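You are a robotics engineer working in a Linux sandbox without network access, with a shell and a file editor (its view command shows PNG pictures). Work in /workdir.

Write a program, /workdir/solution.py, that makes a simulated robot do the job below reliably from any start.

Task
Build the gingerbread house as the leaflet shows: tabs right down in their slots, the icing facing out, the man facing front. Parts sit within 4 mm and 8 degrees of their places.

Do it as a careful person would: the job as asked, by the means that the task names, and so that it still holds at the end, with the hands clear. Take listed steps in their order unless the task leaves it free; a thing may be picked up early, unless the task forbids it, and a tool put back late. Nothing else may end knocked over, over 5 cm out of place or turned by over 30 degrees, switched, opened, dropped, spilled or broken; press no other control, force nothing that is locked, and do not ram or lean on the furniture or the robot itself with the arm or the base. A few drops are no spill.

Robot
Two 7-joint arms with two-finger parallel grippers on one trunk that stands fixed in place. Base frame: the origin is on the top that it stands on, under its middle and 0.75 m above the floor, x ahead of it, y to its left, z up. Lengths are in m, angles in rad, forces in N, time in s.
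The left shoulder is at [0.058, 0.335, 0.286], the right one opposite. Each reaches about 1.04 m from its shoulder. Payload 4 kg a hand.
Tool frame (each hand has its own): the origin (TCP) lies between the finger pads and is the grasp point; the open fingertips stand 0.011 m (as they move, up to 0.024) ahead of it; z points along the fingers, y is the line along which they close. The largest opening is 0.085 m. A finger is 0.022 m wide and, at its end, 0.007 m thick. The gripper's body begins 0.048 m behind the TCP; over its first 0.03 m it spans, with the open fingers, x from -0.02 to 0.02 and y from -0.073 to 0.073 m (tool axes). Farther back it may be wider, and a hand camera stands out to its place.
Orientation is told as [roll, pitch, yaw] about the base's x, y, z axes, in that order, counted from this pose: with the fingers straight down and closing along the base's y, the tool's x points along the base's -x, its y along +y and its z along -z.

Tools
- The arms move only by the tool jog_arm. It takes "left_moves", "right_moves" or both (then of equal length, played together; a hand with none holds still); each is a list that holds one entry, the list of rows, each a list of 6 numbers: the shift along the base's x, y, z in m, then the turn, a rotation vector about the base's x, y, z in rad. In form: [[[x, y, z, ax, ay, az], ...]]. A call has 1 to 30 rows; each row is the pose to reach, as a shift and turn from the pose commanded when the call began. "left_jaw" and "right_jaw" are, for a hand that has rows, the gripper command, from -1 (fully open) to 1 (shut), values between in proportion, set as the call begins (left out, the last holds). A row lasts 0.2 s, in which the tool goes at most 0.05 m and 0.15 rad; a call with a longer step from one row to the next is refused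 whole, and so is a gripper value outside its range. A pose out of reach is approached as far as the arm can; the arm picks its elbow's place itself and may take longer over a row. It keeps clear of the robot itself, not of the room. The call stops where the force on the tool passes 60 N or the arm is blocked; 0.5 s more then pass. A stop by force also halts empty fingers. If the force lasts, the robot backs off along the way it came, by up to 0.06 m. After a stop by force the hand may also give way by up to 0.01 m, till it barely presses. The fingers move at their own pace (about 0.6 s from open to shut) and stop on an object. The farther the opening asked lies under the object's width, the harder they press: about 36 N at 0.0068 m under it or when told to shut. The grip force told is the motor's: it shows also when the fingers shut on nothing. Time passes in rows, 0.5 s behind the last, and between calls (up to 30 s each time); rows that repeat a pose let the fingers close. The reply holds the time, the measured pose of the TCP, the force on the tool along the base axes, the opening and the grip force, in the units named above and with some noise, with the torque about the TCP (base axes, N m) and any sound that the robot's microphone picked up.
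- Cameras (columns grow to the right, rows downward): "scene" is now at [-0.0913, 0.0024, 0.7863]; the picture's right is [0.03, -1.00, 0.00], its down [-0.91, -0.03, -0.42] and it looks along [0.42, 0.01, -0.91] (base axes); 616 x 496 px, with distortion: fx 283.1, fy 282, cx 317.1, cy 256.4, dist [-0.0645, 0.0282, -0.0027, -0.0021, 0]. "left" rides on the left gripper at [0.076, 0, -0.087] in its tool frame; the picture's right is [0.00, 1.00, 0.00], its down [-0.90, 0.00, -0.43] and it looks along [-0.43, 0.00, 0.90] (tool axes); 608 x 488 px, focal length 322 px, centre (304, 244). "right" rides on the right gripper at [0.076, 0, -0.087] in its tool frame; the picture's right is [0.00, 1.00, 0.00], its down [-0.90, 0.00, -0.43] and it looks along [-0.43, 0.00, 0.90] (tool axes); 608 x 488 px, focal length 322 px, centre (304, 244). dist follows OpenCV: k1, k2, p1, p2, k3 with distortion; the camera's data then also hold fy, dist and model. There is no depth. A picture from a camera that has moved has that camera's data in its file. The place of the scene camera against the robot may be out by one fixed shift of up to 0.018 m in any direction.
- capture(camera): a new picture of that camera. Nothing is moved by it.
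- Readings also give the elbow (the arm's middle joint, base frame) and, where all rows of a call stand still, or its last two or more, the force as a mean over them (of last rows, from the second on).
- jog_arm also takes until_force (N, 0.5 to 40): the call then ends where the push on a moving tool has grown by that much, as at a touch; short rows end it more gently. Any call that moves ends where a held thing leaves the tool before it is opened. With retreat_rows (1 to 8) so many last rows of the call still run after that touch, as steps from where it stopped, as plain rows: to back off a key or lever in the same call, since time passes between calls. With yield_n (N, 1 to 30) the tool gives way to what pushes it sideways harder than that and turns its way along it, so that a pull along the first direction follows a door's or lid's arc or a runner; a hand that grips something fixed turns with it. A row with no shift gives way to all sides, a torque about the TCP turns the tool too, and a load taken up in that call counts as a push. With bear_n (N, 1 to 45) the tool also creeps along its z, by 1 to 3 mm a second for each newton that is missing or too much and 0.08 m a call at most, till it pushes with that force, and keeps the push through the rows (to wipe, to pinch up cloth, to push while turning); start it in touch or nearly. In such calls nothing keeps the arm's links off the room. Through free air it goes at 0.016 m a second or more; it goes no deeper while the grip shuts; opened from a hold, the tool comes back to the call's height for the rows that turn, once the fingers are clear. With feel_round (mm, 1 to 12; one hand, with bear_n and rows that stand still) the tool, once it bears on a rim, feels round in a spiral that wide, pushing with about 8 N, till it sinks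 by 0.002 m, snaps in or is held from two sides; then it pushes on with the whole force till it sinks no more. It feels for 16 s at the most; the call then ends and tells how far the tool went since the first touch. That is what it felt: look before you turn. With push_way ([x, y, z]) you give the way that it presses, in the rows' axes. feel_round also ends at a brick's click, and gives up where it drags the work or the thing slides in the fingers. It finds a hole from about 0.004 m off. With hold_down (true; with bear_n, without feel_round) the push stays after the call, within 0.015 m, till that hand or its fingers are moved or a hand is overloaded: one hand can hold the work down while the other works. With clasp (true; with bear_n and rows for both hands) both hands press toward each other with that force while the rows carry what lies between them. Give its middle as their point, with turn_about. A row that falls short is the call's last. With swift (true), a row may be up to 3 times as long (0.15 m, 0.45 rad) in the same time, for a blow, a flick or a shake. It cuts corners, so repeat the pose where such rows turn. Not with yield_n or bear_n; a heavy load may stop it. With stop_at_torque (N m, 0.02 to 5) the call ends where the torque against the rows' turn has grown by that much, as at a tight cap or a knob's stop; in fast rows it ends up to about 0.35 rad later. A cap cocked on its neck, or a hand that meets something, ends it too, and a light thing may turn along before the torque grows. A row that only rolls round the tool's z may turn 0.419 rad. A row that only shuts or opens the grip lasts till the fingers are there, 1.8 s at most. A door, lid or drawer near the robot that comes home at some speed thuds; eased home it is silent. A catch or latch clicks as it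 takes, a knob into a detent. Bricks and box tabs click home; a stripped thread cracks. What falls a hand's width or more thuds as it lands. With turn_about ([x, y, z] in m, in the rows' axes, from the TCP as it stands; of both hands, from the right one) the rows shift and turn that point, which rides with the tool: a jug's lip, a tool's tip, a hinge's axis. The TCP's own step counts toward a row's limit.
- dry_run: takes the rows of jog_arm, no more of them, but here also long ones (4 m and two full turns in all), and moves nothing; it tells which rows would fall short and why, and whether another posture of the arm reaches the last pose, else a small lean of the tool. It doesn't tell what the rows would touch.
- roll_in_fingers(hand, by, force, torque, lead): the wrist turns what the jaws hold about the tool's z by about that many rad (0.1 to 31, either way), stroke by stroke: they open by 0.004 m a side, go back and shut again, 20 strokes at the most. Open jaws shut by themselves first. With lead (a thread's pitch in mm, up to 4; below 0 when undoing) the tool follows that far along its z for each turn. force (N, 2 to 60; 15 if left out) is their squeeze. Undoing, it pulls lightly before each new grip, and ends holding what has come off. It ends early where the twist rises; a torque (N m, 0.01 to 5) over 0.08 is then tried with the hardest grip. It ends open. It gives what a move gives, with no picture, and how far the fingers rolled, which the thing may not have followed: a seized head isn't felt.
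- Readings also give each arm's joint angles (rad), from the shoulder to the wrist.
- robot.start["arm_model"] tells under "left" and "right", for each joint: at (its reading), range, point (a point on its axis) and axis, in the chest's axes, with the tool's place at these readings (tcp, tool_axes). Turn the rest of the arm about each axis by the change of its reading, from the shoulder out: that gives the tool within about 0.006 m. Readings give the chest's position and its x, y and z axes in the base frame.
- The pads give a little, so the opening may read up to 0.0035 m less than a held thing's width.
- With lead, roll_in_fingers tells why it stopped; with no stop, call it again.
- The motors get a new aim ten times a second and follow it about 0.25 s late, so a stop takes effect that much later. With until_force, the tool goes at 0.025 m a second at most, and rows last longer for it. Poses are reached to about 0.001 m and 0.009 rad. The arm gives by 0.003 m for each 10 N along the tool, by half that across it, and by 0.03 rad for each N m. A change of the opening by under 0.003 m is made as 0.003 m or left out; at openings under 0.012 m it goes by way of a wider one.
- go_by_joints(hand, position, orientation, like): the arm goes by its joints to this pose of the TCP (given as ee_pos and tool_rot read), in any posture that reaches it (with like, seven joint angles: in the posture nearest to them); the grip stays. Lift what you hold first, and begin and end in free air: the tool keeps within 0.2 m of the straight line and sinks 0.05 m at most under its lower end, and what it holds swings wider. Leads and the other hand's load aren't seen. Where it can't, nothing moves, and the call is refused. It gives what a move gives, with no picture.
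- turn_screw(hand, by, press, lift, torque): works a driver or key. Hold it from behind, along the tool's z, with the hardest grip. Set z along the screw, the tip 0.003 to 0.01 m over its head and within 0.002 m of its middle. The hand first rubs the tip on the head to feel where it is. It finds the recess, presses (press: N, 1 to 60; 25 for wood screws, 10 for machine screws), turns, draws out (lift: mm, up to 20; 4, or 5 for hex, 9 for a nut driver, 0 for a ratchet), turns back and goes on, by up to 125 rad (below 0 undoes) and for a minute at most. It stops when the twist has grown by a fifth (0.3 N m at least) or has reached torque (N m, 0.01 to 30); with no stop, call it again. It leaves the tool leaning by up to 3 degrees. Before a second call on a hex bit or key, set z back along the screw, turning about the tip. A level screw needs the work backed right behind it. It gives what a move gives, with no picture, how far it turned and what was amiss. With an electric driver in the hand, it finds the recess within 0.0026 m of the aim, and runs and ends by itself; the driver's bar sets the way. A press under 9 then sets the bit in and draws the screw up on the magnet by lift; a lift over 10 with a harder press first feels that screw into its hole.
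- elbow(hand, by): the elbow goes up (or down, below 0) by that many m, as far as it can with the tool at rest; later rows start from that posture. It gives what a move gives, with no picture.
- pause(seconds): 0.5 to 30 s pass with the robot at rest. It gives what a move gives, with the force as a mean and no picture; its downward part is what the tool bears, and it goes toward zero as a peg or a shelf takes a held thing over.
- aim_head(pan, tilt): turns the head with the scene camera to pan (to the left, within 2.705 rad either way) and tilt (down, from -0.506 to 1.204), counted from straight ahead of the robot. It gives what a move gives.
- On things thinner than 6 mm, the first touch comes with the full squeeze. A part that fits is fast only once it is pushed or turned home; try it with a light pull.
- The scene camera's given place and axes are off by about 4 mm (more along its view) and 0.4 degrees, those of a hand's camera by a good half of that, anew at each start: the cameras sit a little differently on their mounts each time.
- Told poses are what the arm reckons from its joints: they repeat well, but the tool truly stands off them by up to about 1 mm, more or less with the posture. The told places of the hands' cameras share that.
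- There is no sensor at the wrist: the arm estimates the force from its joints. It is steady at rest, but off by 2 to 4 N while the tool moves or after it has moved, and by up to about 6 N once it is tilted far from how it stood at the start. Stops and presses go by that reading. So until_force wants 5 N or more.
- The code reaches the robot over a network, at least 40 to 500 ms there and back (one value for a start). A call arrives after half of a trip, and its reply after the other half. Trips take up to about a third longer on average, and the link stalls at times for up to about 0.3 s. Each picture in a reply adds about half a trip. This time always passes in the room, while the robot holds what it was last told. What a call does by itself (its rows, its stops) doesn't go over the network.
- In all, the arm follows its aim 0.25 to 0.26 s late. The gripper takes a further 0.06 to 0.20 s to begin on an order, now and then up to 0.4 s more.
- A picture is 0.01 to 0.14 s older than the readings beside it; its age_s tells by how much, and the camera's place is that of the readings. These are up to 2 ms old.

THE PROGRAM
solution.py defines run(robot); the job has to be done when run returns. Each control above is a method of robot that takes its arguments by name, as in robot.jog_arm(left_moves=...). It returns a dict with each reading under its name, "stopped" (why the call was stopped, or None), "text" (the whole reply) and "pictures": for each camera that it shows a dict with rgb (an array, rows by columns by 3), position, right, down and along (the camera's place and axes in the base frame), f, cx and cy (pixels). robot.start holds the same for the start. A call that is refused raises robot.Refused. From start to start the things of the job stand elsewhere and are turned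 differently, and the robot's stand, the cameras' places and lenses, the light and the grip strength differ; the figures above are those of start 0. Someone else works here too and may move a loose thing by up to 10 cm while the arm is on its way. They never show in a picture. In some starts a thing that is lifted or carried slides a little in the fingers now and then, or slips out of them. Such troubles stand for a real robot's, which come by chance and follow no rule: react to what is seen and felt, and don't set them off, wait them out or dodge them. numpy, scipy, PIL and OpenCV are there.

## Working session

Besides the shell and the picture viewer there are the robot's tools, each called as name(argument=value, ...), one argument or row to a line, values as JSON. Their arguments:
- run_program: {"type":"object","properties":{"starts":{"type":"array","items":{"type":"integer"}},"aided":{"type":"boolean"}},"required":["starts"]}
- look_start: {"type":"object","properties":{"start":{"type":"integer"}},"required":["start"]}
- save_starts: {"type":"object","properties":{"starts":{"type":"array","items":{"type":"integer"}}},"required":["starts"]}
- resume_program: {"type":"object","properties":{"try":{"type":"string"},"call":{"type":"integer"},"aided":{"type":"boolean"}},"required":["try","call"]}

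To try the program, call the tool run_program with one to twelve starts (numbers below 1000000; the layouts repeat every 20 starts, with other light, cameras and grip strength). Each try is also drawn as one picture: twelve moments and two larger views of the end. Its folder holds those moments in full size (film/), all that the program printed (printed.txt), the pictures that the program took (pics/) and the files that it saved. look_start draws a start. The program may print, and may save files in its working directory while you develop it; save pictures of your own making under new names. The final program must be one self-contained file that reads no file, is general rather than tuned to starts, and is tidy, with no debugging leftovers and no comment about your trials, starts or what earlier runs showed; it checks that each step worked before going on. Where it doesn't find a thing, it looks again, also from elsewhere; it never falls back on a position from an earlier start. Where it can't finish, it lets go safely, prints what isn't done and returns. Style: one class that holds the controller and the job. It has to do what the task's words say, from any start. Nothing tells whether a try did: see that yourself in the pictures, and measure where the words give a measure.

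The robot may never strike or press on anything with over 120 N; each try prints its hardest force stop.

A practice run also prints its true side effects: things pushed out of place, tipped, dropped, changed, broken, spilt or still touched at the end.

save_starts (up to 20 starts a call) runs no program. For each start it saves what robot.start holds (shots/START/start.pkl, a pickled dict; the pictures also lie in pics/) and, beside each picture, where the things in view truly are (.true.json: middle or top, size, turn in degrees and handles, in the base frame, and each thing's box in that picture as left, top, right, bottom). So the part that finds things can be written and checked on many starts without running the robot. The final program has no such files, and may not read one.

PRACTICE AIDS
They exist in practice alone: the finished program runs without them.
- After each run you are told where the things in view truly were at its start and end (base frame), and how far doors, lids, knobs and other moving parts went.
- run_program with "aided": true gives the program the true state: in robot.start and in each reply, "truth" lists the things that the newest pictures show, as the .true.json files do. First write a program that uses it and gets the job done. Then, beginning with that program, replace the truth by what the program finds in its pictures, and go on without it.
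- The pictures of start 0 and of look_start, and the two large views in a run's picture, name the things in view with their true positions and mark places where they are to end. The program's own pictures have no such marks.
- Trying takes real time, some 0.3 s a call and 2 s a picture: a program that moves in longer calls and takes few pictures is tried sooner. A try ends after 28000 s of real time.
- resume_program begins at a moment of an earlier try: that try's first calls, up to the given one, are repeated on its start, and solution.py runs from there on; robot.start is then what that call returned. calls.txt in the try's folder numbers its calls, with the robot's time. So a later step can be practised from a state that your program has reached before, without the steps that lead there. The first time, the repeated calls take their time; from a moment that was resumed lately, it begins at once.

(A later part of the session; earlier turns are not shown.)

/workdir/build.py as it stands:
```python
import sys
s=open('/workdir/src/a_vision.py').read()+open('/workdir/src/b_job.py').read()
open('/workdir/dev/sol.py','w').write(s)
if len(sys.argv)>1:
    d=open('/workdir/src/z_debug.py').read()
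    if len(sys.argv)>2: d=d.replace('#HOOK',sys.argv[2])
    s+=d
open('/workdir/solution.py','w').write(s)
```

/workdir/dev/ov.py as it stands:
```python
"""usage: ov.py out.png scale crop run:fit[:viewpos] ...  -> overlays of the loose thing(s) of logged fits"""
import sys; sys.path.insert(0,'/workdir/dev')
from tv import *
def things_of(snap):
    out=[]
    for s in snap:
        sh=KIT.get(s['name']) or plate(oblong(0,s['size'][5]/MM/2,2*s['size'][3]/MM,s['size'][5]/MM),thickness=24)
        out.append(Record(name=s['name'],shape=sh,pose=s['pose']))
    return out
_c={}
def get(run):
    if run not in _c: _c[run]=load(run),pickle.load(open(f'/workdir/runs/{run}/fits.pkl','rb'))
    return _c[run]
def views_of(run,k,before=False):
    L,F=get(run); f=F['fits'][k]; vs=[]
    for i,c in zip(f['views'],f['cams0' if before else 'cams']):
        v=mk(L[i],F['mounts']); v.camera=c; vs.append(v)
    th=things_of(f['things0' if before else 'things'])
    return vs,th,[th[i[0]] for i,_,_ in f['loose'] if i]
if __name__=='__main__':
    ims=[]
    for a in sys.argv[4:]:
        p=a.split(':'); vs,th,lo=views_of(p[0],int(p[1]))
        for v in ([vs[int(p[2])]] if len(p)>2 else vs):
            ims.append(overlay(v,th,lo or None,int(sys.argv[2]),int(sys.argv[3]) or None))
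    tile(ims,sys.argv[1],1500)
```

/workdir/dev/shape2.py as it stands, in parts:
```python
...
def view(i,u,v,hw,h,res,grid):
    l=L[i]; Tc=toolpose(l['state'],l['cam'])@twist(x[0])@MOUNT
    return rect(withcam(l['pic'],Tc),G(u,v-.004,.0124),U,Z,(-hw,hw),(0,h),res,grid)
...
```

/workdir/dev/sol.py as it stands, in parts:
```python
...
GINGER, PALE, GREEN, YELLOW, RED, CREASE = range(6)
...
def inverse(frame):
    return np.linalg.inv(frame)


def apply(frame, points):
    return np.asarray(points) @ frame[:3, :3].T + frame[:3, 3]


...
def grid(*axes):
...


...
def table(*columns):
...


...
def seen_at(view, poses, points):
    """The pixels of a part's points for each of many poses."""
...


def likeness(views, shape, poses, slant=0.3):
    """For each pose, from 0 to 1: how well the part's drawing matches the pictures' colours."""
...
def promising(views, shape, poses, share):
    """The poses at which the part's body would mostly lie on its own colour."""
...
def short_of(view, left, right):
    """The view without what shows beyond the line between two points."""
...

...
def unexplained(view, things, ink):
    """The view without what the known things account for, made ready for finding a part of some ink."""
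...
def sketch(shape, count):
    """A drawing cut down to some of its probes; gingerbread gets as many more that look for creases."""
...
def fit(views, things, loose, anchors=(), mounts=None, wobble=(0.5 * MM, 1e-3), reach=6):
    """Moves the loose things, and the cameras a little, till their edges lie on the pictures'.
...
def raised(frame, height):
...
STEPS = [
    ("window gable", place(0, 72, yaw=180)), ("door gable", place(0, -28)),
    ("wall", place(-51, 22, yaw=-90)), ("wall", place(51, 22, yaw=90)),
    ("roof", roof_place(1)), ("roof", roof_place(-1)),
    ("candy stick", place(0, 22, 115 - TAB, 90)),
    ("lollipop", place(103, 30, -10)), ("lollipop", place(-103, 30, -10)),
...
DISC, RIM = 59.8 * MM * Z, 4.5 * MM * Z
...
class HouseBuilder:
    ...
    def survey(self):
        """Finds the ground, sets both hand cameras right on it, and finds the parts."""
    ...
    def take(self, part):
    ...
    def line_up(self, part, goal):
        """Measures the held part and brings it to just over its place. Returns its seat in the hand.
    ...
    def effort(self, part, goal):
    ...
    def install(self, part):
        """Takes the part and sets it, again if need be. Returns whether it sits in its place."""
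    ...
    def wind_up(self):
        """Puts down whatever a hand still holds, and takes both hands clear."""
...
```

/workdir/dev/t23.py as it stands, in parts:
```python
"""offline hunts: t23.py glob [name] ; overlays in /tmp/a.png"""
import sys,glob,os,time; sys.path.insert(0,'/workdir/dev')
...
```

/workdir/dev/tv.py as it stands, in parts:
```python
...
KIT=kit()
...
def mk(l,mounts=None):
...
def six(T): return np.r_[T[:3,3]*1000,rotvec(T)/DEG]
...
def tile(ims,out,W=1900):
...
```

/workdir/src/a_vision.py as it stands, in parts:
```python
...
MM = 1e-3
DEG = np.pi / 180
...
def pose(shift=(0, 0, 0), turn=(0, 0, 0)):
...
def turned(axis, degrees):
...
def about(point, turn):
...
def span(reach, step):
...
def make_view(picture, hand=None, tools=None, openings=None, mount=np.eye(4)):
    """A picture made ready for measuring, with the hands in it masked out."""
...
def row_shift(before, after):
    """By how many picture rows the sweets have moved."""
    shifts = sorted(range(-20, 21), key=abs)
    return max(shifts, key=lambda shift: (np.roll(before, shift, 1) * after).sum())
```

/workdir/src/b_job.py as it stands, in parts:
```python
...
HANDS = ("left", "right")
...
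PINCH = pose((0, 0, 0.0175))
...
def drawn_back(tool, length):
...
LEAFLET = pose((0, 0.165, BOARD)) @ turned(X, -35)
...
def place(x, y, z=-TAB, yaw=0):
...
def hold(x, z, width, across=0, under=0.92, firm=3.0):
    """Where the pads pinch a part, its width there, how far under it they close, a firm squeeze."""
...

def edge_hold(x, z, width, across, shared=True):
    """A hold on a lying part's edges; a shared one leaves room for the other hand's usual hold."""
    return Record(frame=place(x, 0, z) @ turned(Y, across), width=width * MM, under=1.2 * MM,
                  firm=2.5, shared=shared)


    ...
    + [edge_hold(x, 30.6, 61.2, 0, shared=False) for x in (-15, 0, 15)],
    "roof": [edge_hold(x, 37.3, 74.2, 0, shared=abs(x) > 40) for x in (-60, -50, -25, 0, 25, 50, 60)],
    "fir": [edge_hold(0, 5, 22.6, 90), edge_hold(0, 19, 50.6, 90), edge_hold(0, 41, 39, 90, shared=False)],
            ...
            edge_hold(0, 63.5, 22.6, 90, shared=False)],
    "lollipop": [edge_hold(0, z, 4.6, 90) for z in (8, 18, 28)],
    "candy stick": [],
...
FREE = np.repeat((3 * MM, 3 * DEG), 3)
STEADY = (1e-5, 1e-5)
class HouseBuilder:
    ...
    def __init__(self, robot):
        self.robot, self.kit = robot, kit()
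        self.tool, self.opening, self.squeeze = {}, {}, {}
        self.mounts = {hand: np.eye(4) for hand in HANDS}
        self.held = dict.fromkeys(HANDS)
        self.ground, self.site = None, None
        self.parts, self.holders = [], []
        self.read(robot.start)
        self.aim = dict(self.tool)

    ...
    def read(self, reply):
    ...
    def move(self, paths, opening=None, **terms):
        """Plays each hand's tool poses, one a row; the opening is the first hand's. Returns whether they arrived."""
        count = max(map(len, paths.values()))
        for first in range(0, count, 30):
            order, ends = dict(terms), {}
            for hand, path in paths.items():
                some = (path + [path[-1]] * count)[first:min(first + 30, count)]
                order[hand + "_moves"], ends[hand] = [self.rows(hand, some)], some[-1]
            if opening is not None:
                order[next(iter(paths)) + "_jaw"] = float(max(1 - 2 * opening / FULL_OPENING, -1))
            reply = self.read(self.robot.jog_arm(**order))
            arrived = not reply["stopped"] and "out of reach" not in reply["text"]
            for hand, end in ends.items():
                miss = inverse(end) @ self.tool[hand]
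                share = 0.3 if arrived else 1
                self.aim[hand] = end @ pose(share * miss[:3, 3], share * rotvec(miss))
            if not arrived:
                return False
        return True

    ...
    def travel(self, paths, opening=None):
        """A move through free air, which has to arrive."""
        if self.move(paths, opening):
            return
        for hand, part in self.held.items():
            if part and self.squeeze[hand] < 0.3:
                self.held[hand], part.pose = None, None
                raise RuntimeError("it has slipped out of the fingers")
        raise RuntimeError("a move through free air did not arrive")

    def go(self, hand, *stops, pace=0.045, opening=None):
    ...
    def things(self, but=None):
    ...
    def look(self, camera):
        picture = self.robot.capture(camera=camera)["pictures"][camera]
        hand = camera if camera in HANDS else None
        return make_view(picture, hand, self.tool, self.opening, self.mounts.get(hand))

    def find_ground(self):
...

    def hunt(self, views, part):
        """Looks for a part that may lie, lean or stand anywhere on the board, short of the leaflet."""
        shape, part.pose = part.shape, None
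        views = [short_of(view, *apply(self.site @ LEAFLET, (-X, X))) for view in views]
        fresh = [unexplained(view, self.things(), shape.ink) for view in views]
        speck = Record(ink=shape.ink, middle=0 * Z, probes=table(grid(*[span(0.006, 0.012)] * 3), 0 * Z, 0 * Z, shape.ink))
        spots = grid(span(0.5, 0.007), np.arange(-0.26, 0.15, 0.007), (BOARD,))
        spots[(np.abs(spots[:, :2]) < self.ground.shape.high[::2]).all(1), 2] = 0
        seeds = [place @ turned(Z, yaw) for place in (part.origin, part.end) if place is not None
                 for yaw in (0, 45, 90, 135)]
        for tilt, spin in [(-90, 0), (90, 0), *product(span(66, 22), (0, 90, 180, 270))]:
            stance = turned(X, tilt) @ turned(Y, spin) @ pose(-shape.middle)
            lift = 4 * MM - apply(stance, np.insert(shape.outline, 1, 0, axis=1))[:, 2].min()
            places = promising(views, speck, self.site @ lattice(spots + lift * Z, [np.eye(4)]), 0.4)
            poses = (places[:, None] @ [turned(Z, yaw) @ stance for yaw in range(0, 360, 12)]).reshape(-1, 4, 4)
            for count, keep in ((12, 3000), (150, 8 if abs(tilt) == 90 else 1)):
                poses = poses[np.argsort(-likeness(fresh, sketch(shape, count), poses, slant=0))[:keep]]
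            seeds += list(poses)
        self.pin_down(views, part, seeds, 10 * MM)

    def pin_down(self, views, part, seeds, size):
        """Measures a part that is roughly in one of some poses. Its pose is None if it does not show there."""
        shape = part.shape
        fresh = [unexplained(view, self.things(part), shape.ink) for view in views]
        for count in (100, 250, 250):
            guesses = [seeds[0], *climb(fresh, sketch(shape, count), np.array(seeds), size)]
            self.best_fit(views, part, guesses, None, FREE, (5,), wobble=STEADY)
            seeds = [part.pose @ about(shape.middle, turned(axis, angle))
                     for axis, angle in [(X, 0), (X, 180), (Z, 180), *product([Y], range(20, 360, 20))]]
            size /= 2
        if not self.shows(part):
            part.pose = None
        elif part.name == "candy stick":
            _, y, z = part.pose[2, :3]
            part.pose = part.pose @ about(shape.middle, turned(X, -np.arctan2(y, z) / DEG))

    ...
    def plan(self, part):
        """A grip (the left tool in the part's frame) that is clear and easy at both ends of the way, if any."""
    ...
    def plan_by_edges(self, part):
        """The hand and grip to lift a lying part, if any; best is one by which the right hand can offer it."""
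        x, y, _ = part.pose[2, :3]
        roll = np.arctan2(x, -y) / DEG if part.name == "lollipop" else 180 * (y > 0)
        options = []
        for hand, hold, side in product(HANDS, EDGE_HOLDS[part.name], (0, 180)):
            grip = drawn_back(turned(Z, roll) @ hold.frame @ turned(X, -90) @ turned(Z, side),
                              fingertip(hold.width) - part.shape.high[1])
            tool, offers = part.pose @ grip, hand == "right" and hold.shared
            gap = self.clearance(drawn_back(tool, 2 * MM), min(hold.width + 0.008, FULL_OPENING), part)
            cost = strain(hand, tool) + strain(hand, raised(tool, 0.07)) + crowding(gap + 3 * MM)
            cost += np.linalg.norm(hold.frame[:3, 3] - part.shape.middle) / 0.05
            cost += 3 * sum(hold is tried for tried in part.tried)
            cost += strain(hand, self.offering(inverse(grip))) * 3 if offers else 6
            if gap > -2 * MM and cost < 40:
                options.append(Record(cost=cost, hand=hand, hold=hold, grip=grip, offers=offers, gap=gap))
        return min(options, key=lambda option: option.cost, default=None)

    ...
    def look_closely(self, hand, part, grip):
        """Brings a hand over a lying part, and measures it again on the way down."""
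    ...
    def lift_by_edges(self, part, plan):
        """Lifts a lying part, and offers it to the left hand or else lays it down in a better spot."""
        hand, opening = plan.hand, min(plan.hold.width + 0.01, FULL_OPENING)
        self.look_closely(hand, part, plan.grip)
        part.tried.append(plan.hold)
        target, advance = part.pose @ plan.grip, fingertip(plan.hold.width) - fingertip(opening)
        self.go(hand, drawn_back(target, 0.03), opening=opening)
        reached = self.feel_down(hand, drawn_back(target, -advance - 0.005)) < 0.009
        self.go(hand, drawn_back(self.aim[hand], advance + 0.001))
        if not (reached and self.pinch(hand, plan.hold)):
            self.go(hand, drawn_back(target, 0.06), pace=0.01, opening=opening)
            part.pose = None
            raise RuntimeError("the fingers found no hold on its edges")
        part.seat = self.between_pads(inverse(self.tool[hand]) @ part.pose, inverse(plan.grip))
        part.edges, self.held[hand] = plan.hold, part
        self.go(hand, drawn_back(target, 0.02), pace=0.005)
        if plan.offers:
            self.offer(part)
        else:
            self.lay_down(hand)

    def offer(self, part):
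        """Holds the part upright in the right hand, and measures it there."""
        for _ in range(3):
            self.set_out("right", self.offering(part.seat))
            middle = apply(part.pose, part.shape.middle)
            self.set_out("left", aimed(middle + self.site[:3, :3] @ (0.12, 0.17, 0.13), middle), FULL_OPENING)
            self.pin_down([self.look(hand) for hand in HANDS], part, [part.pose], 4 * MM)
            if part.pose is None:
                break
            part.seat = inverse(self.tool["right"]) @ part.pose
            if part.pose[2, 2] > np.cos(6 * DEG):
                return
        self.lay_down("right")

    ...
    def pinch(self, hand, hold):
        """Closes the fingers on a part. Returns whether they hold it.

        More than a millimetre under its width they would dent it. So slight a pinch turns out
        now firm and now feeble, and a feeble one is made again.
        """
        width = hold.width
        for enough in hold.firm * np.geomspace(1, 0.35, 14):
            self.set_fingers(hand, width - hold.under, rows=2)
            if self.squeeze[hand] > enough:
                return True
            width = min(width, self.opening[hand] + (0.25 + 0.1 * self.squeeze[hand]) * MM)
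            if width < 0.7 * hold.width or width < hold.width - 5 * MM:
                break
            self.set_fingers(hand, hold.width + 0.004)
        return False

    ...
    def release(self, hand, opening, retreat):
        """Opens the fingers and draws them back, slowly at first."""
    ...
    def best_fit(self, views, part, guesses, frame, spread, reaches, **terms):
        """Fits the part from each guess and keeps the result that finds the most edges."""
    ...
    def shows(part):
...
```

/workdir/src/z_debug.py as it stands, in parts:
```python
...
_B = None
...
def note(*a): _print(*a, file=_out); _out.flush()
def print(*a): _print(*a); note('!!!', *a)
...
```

```bash
cd /workdir && cp src/a_vision.py dev/a_vision_021.py && cp src/b_job.py dev/b_job_021.py && python3 - <<'E'
import re
def sub(s,a,b,n=1):
    assert s.count(a)==n,(a,s.count(a)); return s.replace(a,b)
s=open('src/b_job.py').read()
s=sub(s,'''def edge_hold(x, z, width, across, shared=True):
    """A hold on a lying part's edges; a shared one leaves room for the other hand's usual hold."""
    return Record(frame=place(x, 0, z) @ turned(Y, across), width=width * MM, under=1.2 * MM,
                  firm=2.5, shared=shared)
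''','''def edge_hold(x, z, width, across, shared=True):
    """A hold on a lying part's edges; a shared one leaves room for the other hand's usual hold."""
    return Record(frame=place(x, 0, z) @ turned(Y, across), width=width * MM, under=1.2 * MM,
                  firm=2.5 if width < 55 else 5, edgewise=True, shared=shared)
''')
s=sub(s,'''shared=abs(x) > 40) for x in (-60, -50, -25, 0, 25, 50, 60)],''','''shared=abs(x) > 30) for x in (-55, -37, -20, 0, 20, 52)],''')
s=sub(s,'''[edge_hold(0, z, 4.6, 90) for z in (8, 18, 28)],''','''[edge_hold(0, 59.8, 26.6, across, shared=across == 90) for across in (90, 45, 135)],''')
s=sub(s,'''            reply = self.read(self.robot.jog_arm(**order))
            arrived = not reply["stopped"] and "out of reach" not in reply["text"]
''','''            reply = self.read(self.robot.jog_arm(**order))
            self.stop = reply["stopped"] or ""
            arrived = not self.stop and "out of reach" not in reply["text"]
''')
s=sub(s,'''        self.ground, self.site = None, None
''','''        self.ground, self.site, self.stop = None, None, ""
''')
s=sub(s,'''            if part and self.squeeze[hand] < 0.3:
                self.held[hand], part.pose = None, None
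                raise RuntimeError("it has slipped out of the fingers")
''','''            if part and (self.squeeze[hand] < 0.3 or f"({hand} hand): the held thing left" in self.stop):
                part.pose = None
                self.release(hand, self.opening[hand] + 0.012, 0.04)
                raise RuntimeError("it has slipped out of the fingers")
''')
s=sub(s,'''        picture = self.robot.capture(camera=camera)["pictures"][camera]
        hand = camera if camera in HANDS else None
        return make_view(picture, hand, self.tool, self.opening, self.mounts.get(hand))
''','''        """A camera's view. A right hand that offers a part stands behind it, and so is not masked."""
        picture = self.robot.capture(camera=camera)["pictures"][camera]
        hand = camera if camera in HANDS else None
        tools = {camera: self.tool[camera]} if camera == "left" and self.held["right"] else self.tool
        return make_view(picture, hand, tools, self.opening, self.mounts.get(hand))
''')
s=sub(s,'''((12, 3000), (150, 8 if abs(tilt) == 90 else 1))''','''((12, 3000), (150, 1 if spin or tilt % 90 else 8))''')
s=sub(s,'''        x, y, _ = part.pose[2, :3]
        roll = np.arctan2(x, -y) / DEG if part.name == "lollipop" else 180 * (y > 0)
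        options = []
''','''        upper_face, options = turned(Z, 180 * (part.pose[2, 1] > 0)), []
''')
s=sub(s,'''drawn_back(turned(Z, roll) @ hold.frame''','''drawn_back(upper_face @ hold.frame''')
s=sub(s,'''            cost += 3 * sum(hold is tried for tried in part.tried)
''','''            cost += sum(2 * (hand == tried.hand) + 2 * (hold is tried.hold) for tried in part.tried)
''')
s=sub(s,'''        self.look_closely(hand, part, plan.grip)
        part.tried.append(plan.hold)
''','''        part.tried.append(plan)
        self.look_closely(hand, part, plan.grip)
''')
s=sub(s,'''        self.go(hand, drawn_back(target, 0.02), pace=0.005)
        if plan.offers:
''','''        self.go(hand, drawn_back(target, 0.02), pace=0.005)
        part.tried.clear()
        if plan.offers:
''')
s=sub(s,'''            self.pin_down([self.look(hand) for hand in HANDS], part, [part.pose], 4 * MM)
''','''            swung = [self.tool["right"] @ about(PINCH[:3, 3], turned(Y, angle)) @ part.seat
                     for angle in sorted(span(90, 15), key=abs)]
            self.pin_down([self.look(hand) for hand in HANDS], part, swung, 4 * MM)
''')
s=sub(s,'''                if not self.shows(part):
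                    part.pose = None
            if part.pose is not None and''','''                if not (self.shows(part) or self.held["right"]):
                    part.pose = None
            if part.pose is not None and''')
s=sub(s,'''            width = min(width, self.opening[hand] + (0.25 + 0.1 * self.squeeze[hand]) * MM)
''','''            width -= 0.3 * MM * (hold.edgewise and self.squeeze[hand] < 0.5)
            width = min(width, self.opening[hand] + (0.25 + 0.1 * self.squeeze[hand]) * MM)
''')
open('src/b_job.py','w').write(s)
s=open('src/a_vision.py').read()
s=sub(s,'''    """By how many picture rows the sweets have moved."""
    shifts = sorted(range(-20, 21), key=abs)
''','''    """By how many picture rows the sweets have moved, unless they are lost in the shade."""
    shifts = sorted(range(-20, 21), key=abs) if after.sum() > 0.25 * before.sum() else [0]
''')
open('src/a_vision.py','w').write(s)
E
python3 build.py && time python3 dev/t24.py 021_start151:0 021_start151:4; cat dev/hook4.py dev/hook5.py; cat dev/tv.py | head -20
```

```text
021_start151:0 window gable m 0.09/57 [-55. 127.  47.] foot [-76. 184.  64.] [-0.16  0.95 -0.26]
021_start151:4 window gable m 0.11/53 [-68. 134.  48.] foot [-89. 194.  51.] [ 0.11  0.99 -0.04]
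def exp():
    B = _B; B.survey(); B.drop_rate = {'*': 1}
    steps = [STEPS[i] for i in B.luck.permutation([0, 1, 2, 3, 7, 8, 9, 10, 11])[:3]]
    for name, goal in steps:
        part = min([p for p in B.parts if p.name == name and p.goal is None], key=lambda p: B.effort(p, B.site @ goal)); part.goal = goal
        if not B.install(part): print('Not done:', name); break
    B.review()
_B.build = exp
_B.drop_rate = {'lollipop': .25, 'roof': .15, 'man': .15, 'candy stick': .2}
def inst(part, real=_B.install):
    ok = real(part)
    if not ok and part.name in TWO_FACED + ('man',): _B.wind_up(); return True
    return ok
_B.install = inst
import sys,pickle,time; sys.path.insert(0,'/workdir/src')
from a_vision import *
np.set_printoptions(precision=2,suppress=True,linewidth=200)
KIT=kit()
G0=turned(Z,45)@pose((0.325,-0.25,0))
FLAT=turned(X,-90)
def load(run): return pickle.load(open(f'/workdir/runs/{run}/log.pkl','rb'))
def toolof(st,h):
    T=np.eye(4);T[:3,:3]=Rotation.from_euler('xyz',st[h+'_tool_rot']).as_matrix();T[:3,3]=st[h+'_ee_pos'];return T@DOWN
def mk(l,mounts=None):
    st=l['state'];H=('left','right');h=l['cam'] if l['cam']!='scene' else None
    v=make_view(l['pic'],h,{k:toolof(st,k) for k in H},{k:st[k+'_gripper_width'] for k in H},mounts[h] if mounts and h else np.eye(4))
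    v.rgb=l['pic']['rgb']; return v
def thing(name,p): return Record(name=name,shape=KIT[name],pose=p)
def ground(): return thing('ground',G0@pose((0,0,.0184))@FLAT)
def at(u,v,z=.0124,yaw=0): return G0@pose((u,v,z))@turned(Z,yaw)
def nominal(): return [thing(n,at(u,v,.0124,y)) for n,u,v,y in [('door gable',-.24,-.035,0),('window gable',-.24,.09,0),('wall',.23,-.015,0),('wall',.23,.09,0),('fir',-.28,-.15,0),('fir',.28,-.14,0),('man',-.195,-.15,0),('roof',-.38,.025,90),('roof',.365,.025,-90),('lollipop',.195,-.14,0),('lollipop',.36,-.14,0)]]
def six(T): return np.r_[T[:3,3]*1000,rotvec(T)/DEG]
def overlay(v,things,show=None,sc=2,crop=None):
    im=cv2.resize(v.rgb[:,:,::-1],None,fx=sc,fy=sc,interpolation=cv2.INTER_CUBIC)
real	1m49.312s
user	2m46.255s
sys	0m2.322s
```

```bash
cd /workdir && cat > dev/t25.py <<'E'
import sys; sys.path.insert(0,'/workdir/dev')
from ov import *
import sol
run,k='021_start151',0; L,F=get(run); h=F['hunts'][k]; vs=[]
for i,c in zip(h['views'],h['cams']):
    v=mk(L[i],F['mounts']); v.camera=c; vs.append(v)
site=h['site']; th=things_of(h['things']); shape=KIT[h['name']]
vs2=[sol.short_of(v,*apply(site@sol.LEAFLET,(-X,X))) for v in vs]
fresh=[unexplained(v,th,shape.ink) for v in vs2]
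P=site@pose((-.034,.075,.001))@turned(Z,154)
part=Record(name=h['name'],shape=shape,pose=P)
for vv in (vs,vs2):
  part.pose=P; fit([Record(**vars(v)) for v in vv],th+[part],[(part,P@pose(shape.middle),sol.FREE)],wobble=sol.STEADY,reach=8); print(part.match,part.hits,six(inverse(site)@part.pose))
T=part.pose
for n in (12,100,150,250): print(n,likeness(fresh,sketch(shape,n),np.array([T,T@pose((.003,.003,0))@turned(Z,5)]),slant=0), np.sort(likeness(fresh,sketch(shape,n),np.array(h['seeds']),slant=0))[::-1][:8])
speck = Record(ink=shape.ink, middle=0 * Z, probes=table(grid(*[span(0.006, 0.012)] * 3), 0 * Z, 0 * Z, shape.ink))
print('speck',len(promising(vs2,speck,np.array([pose(apply(T,shape.middle))]),.4)))
ims=[]
for v in fresh[:9]:
    im=(np.stack([v.inks[CREASE],v.inks[GINGER],v.clear*.5],-1)*255).astype(np.uint8).copy()
    r,c=seen_at(v,T[None],shape.edges[:,:3]); im[r,c]=(0,0,255); ims.append(cv2.resize(im,None,fx=.7,fy=.7))
tile(ims,'/tmp/a.png',1400)
E
python3 dev/t25.py
```

```text
0.6457734330074756 1123.0 [-34.53  75.51   1.44  -0.03  -0.03 154.2 ]
0.6144767899291896 781.0 [-34.38  75.52   1.14  -0.07  -0.03 154.19]
12 [0.17 0.14] [0.23 0.22 0.21 0.21 0.19 0.19 0.18 0.15]
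100 [0.15 0.08] [0.18 0.17 0.16 0.16 0.15 0.15 0.15 0.14]
150 [0.17 0.08] [0.17 0.16 0.16 0.16 0.15 0.15 0.14 0.14]
250 [0.18 0.08] [0.17 0.16 0.15 0.15 0.15 0.14 0.14 0.14]
speck 1
```

View /tmp/a.png

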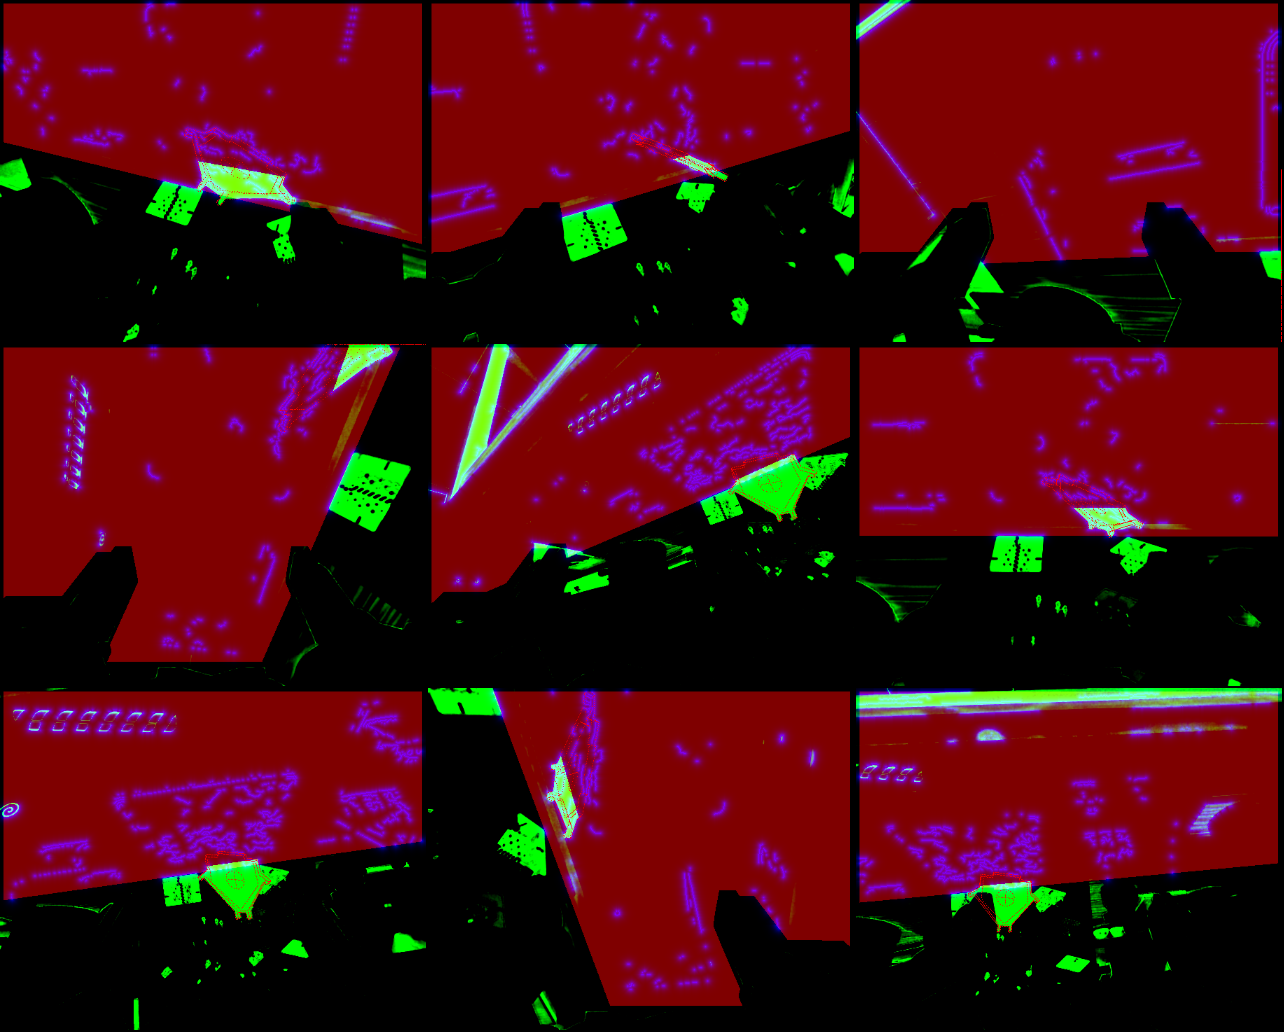

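```bash
cd /workdir && python3 - <<'E'
def sub(s,a,b,n=1):
    assert s.count(a)==n,(a,s.count(a)); return s.replace(a,b)
s=open('src/b_job.py').read()
s=sub(s,'''    def hunt(self, views, part):
        """Looks for a part that may lie, lean or stand anywhere on the board, short of the leaflet."""
        shape, part.pose = part.shape, None
        views = [short_of(view, *apply(self.site @ LEAFLET, (-X, X))) for view in views]
        fresh = [unexplained(view, self.things(), shape.ink) for view in views]
''','''    def hunt(self, views, part):
        """Looks for a part that may be anywhere on the board; once without the leaflet's misleading pictures."""
        found = []
        for some in ([short_of(view, *apply(self.site @ LEAFLET, (-X, X))) for view in views], views):
            self.pin_down(some, part, self.likely_poses(some, part), 10 * MM)
            if part.pose is not None:
                found.append(part.pose)
        if found:
            self.best_fit(views, part, found, None, FREE * 1e-3, (5,), wobble=STEADY)

    def likely_poses(self, views, part):
        """The poses in which a part would best match the views, for each way it may lie, lean or stand."""
        shape = part.shape
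        fresh = [unexplained(view, self.things(part), shape.ink) for view in views]
''')
s=sub(s,'''            seeds += list(poses)
        self.pin_down(views, part, seeds, 10 * MM)
''','''            seeds += list(poses)
        return seeds
''')
open('src/b_job.py','w').write(s)
E
python3 build.py; cat dev/t23.py; (OMP_NUM_THREADS=1 OPENBLAS_NUM_THREADS=1 python3 dev/t24.py 021_start151:0 021_start151:4 021_start148:8 021_start154:1 &  OMP_NUM_THREADS=1 OPENBLAS_NUM_THREADS=1 python3 dev/t24.py 021_start148:9 021_start148:16 021_start157:6 021_start154:0; wait)
```

```text
"""offline hunts: t23.py glob [name] ; overlays in /tmp/a.png"""
import sys,glob,os,time; sys.path.insert(0,'/workdir/dev')
from ov import *
import sol
ims=[]
for run in sorted(sum((glob.glob('/workdir/runs/'+g) for g in sys.argv[1].split(',')),[])):
    run=os.path.basename(run)
    try: L,F=get(run)
    except Exception: continue
    seen=set()
    for k,h in enumerate(F.get('hunts',[])):
        if len(h['views'])<5 or h['name'] in seen or (len(sys.argv)>2 and h['name'] not in sys.argv[2].split(',')): continue
        seen.add(h['name']); vs=[]
        for i,c in zip(h['views'],h['cams']):
            v=mk(L[i],F['mounts']); v.camera=c; vs.append(v)
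        B=sol.HouseBuilder.__new__(sol.HouseBuilder); th=things_of(h['things']); B.site=h['site']; B.ground=th[0]; B.holders=[]
        part=Record(name=h['name'],shape=KIT[h['name']],pose=None,origin=h['origin'],end=h['end'],match=0,hits=0); B.parts=th[1:]+[part]
        B.shows=lambda p:True
        t=time.time(); B.hunt(vs,part)
        old=re.findall(r'PIN %d .*? m (\S+) (False|\(array\(\[.*?\])'%k,open(f'/workdir/runs/{run}/detail.txt').read()) if (re:=__import__('re')) else 0
        print(run[:3],run[-3:],k,h['name'],'m %.2f/%d'%(part.match,part.hits),np.round(apply(inverse(B.site)@part.pose,part.shape.middle)*1000),part.pose[2,:3],'%.0fs'%(time.time()-t),'old',*(re.sub(r'[ .]+,|\(array\(| ',' ',x) for x in (old[0] if old else ())),flush=True)
        best=max(vs,key=lambda v:len(visible_edges(v,part,B.things())) * v.lens[0,0]/np.linalg.norm(v.camera[:3,3]-part.pose[:3,3]))
        ims.append(overlay(best,B.things(),[part],1,45))
tile(ims,os.environ.get('OUT','/tmp/a.png'),1300)
021_start148:9 lollipop m 0.62/169 [ -62. -184.   -9.] foot [  -5. -202.   -8.] [ 0.03  1.   -0.02]
021_start148:16 lollipop m 0.56/345 [  -2. -101.    4.] foot [ -21. -156.  -12.] [-0.41 -0.87  0.27]
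021_start157:6 roof m 0.72/405 [ 112. -151.    0.] foot [ 113. -114.    0.] [ 0.04  1.   -0.01]
021_start154:0 wall m 0.59/636 [75.  0. 32.] foot [75.  1.  1.] [-0.    0.02  1.  ]
021_start151:0 window gable m 0.64/1115 [-35.  75.  65.] foot [-35.  76.   1.] [-0. -0.  1.]
021_start151:4 window gable m 0.66/1151 [-35.  76.  64.] foot [-35.  76.   1.] [ 0. -0.  1.]
021_start148:8 lollipop m 0.49/183 [ -59. -161.    1.] foot [  -7. -191.   -6.] [-0.98  0.16  0.11]
021_start154:1 roof m 0.64/1702 [173.  22.  34.] foot [169.  21.  -3.] [-0.12 -0.02  0.99]
```

```bash
cd /workdir && cat > dev/hook7.py <<'E'
def exp():
    B = _B; B.survey(); B.drop_rate = {'*': 1}
    def pick(k):
        name, goal = STEPS[k]
        part = min([p for p in B.parts if p.name == name and p.goal is None], key=lambda p: B.effort(p, B.site @ goal)); part.goal = goal
        return part
    part = pick(int(B.luck.integers(4, 6))); B.tag = 'roof'; note('===== roof'); B.drops[id(part)] = 1
    for attempt in range(7):
        try:
            if not B.held['left']: B.take(part)
            B.line_up(part, raised(part.end, .01))
            if B.drops[id(part)]: continue
            print('roof recovered'); break
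        except (RuntimeError, B.robot.Refused) as trouble: print('roof:', trouble)
    B.wind_up()
    for k in (7, 8):
        part = pick(k)
        if not B.install(part): print('Not done: lollipop', k); B.wind_up()
_B.build = exp
E
python3 build.py debug "$(sed '2,$s/^/    /' dev/hook7.py)"
```

```text
(no output)
```

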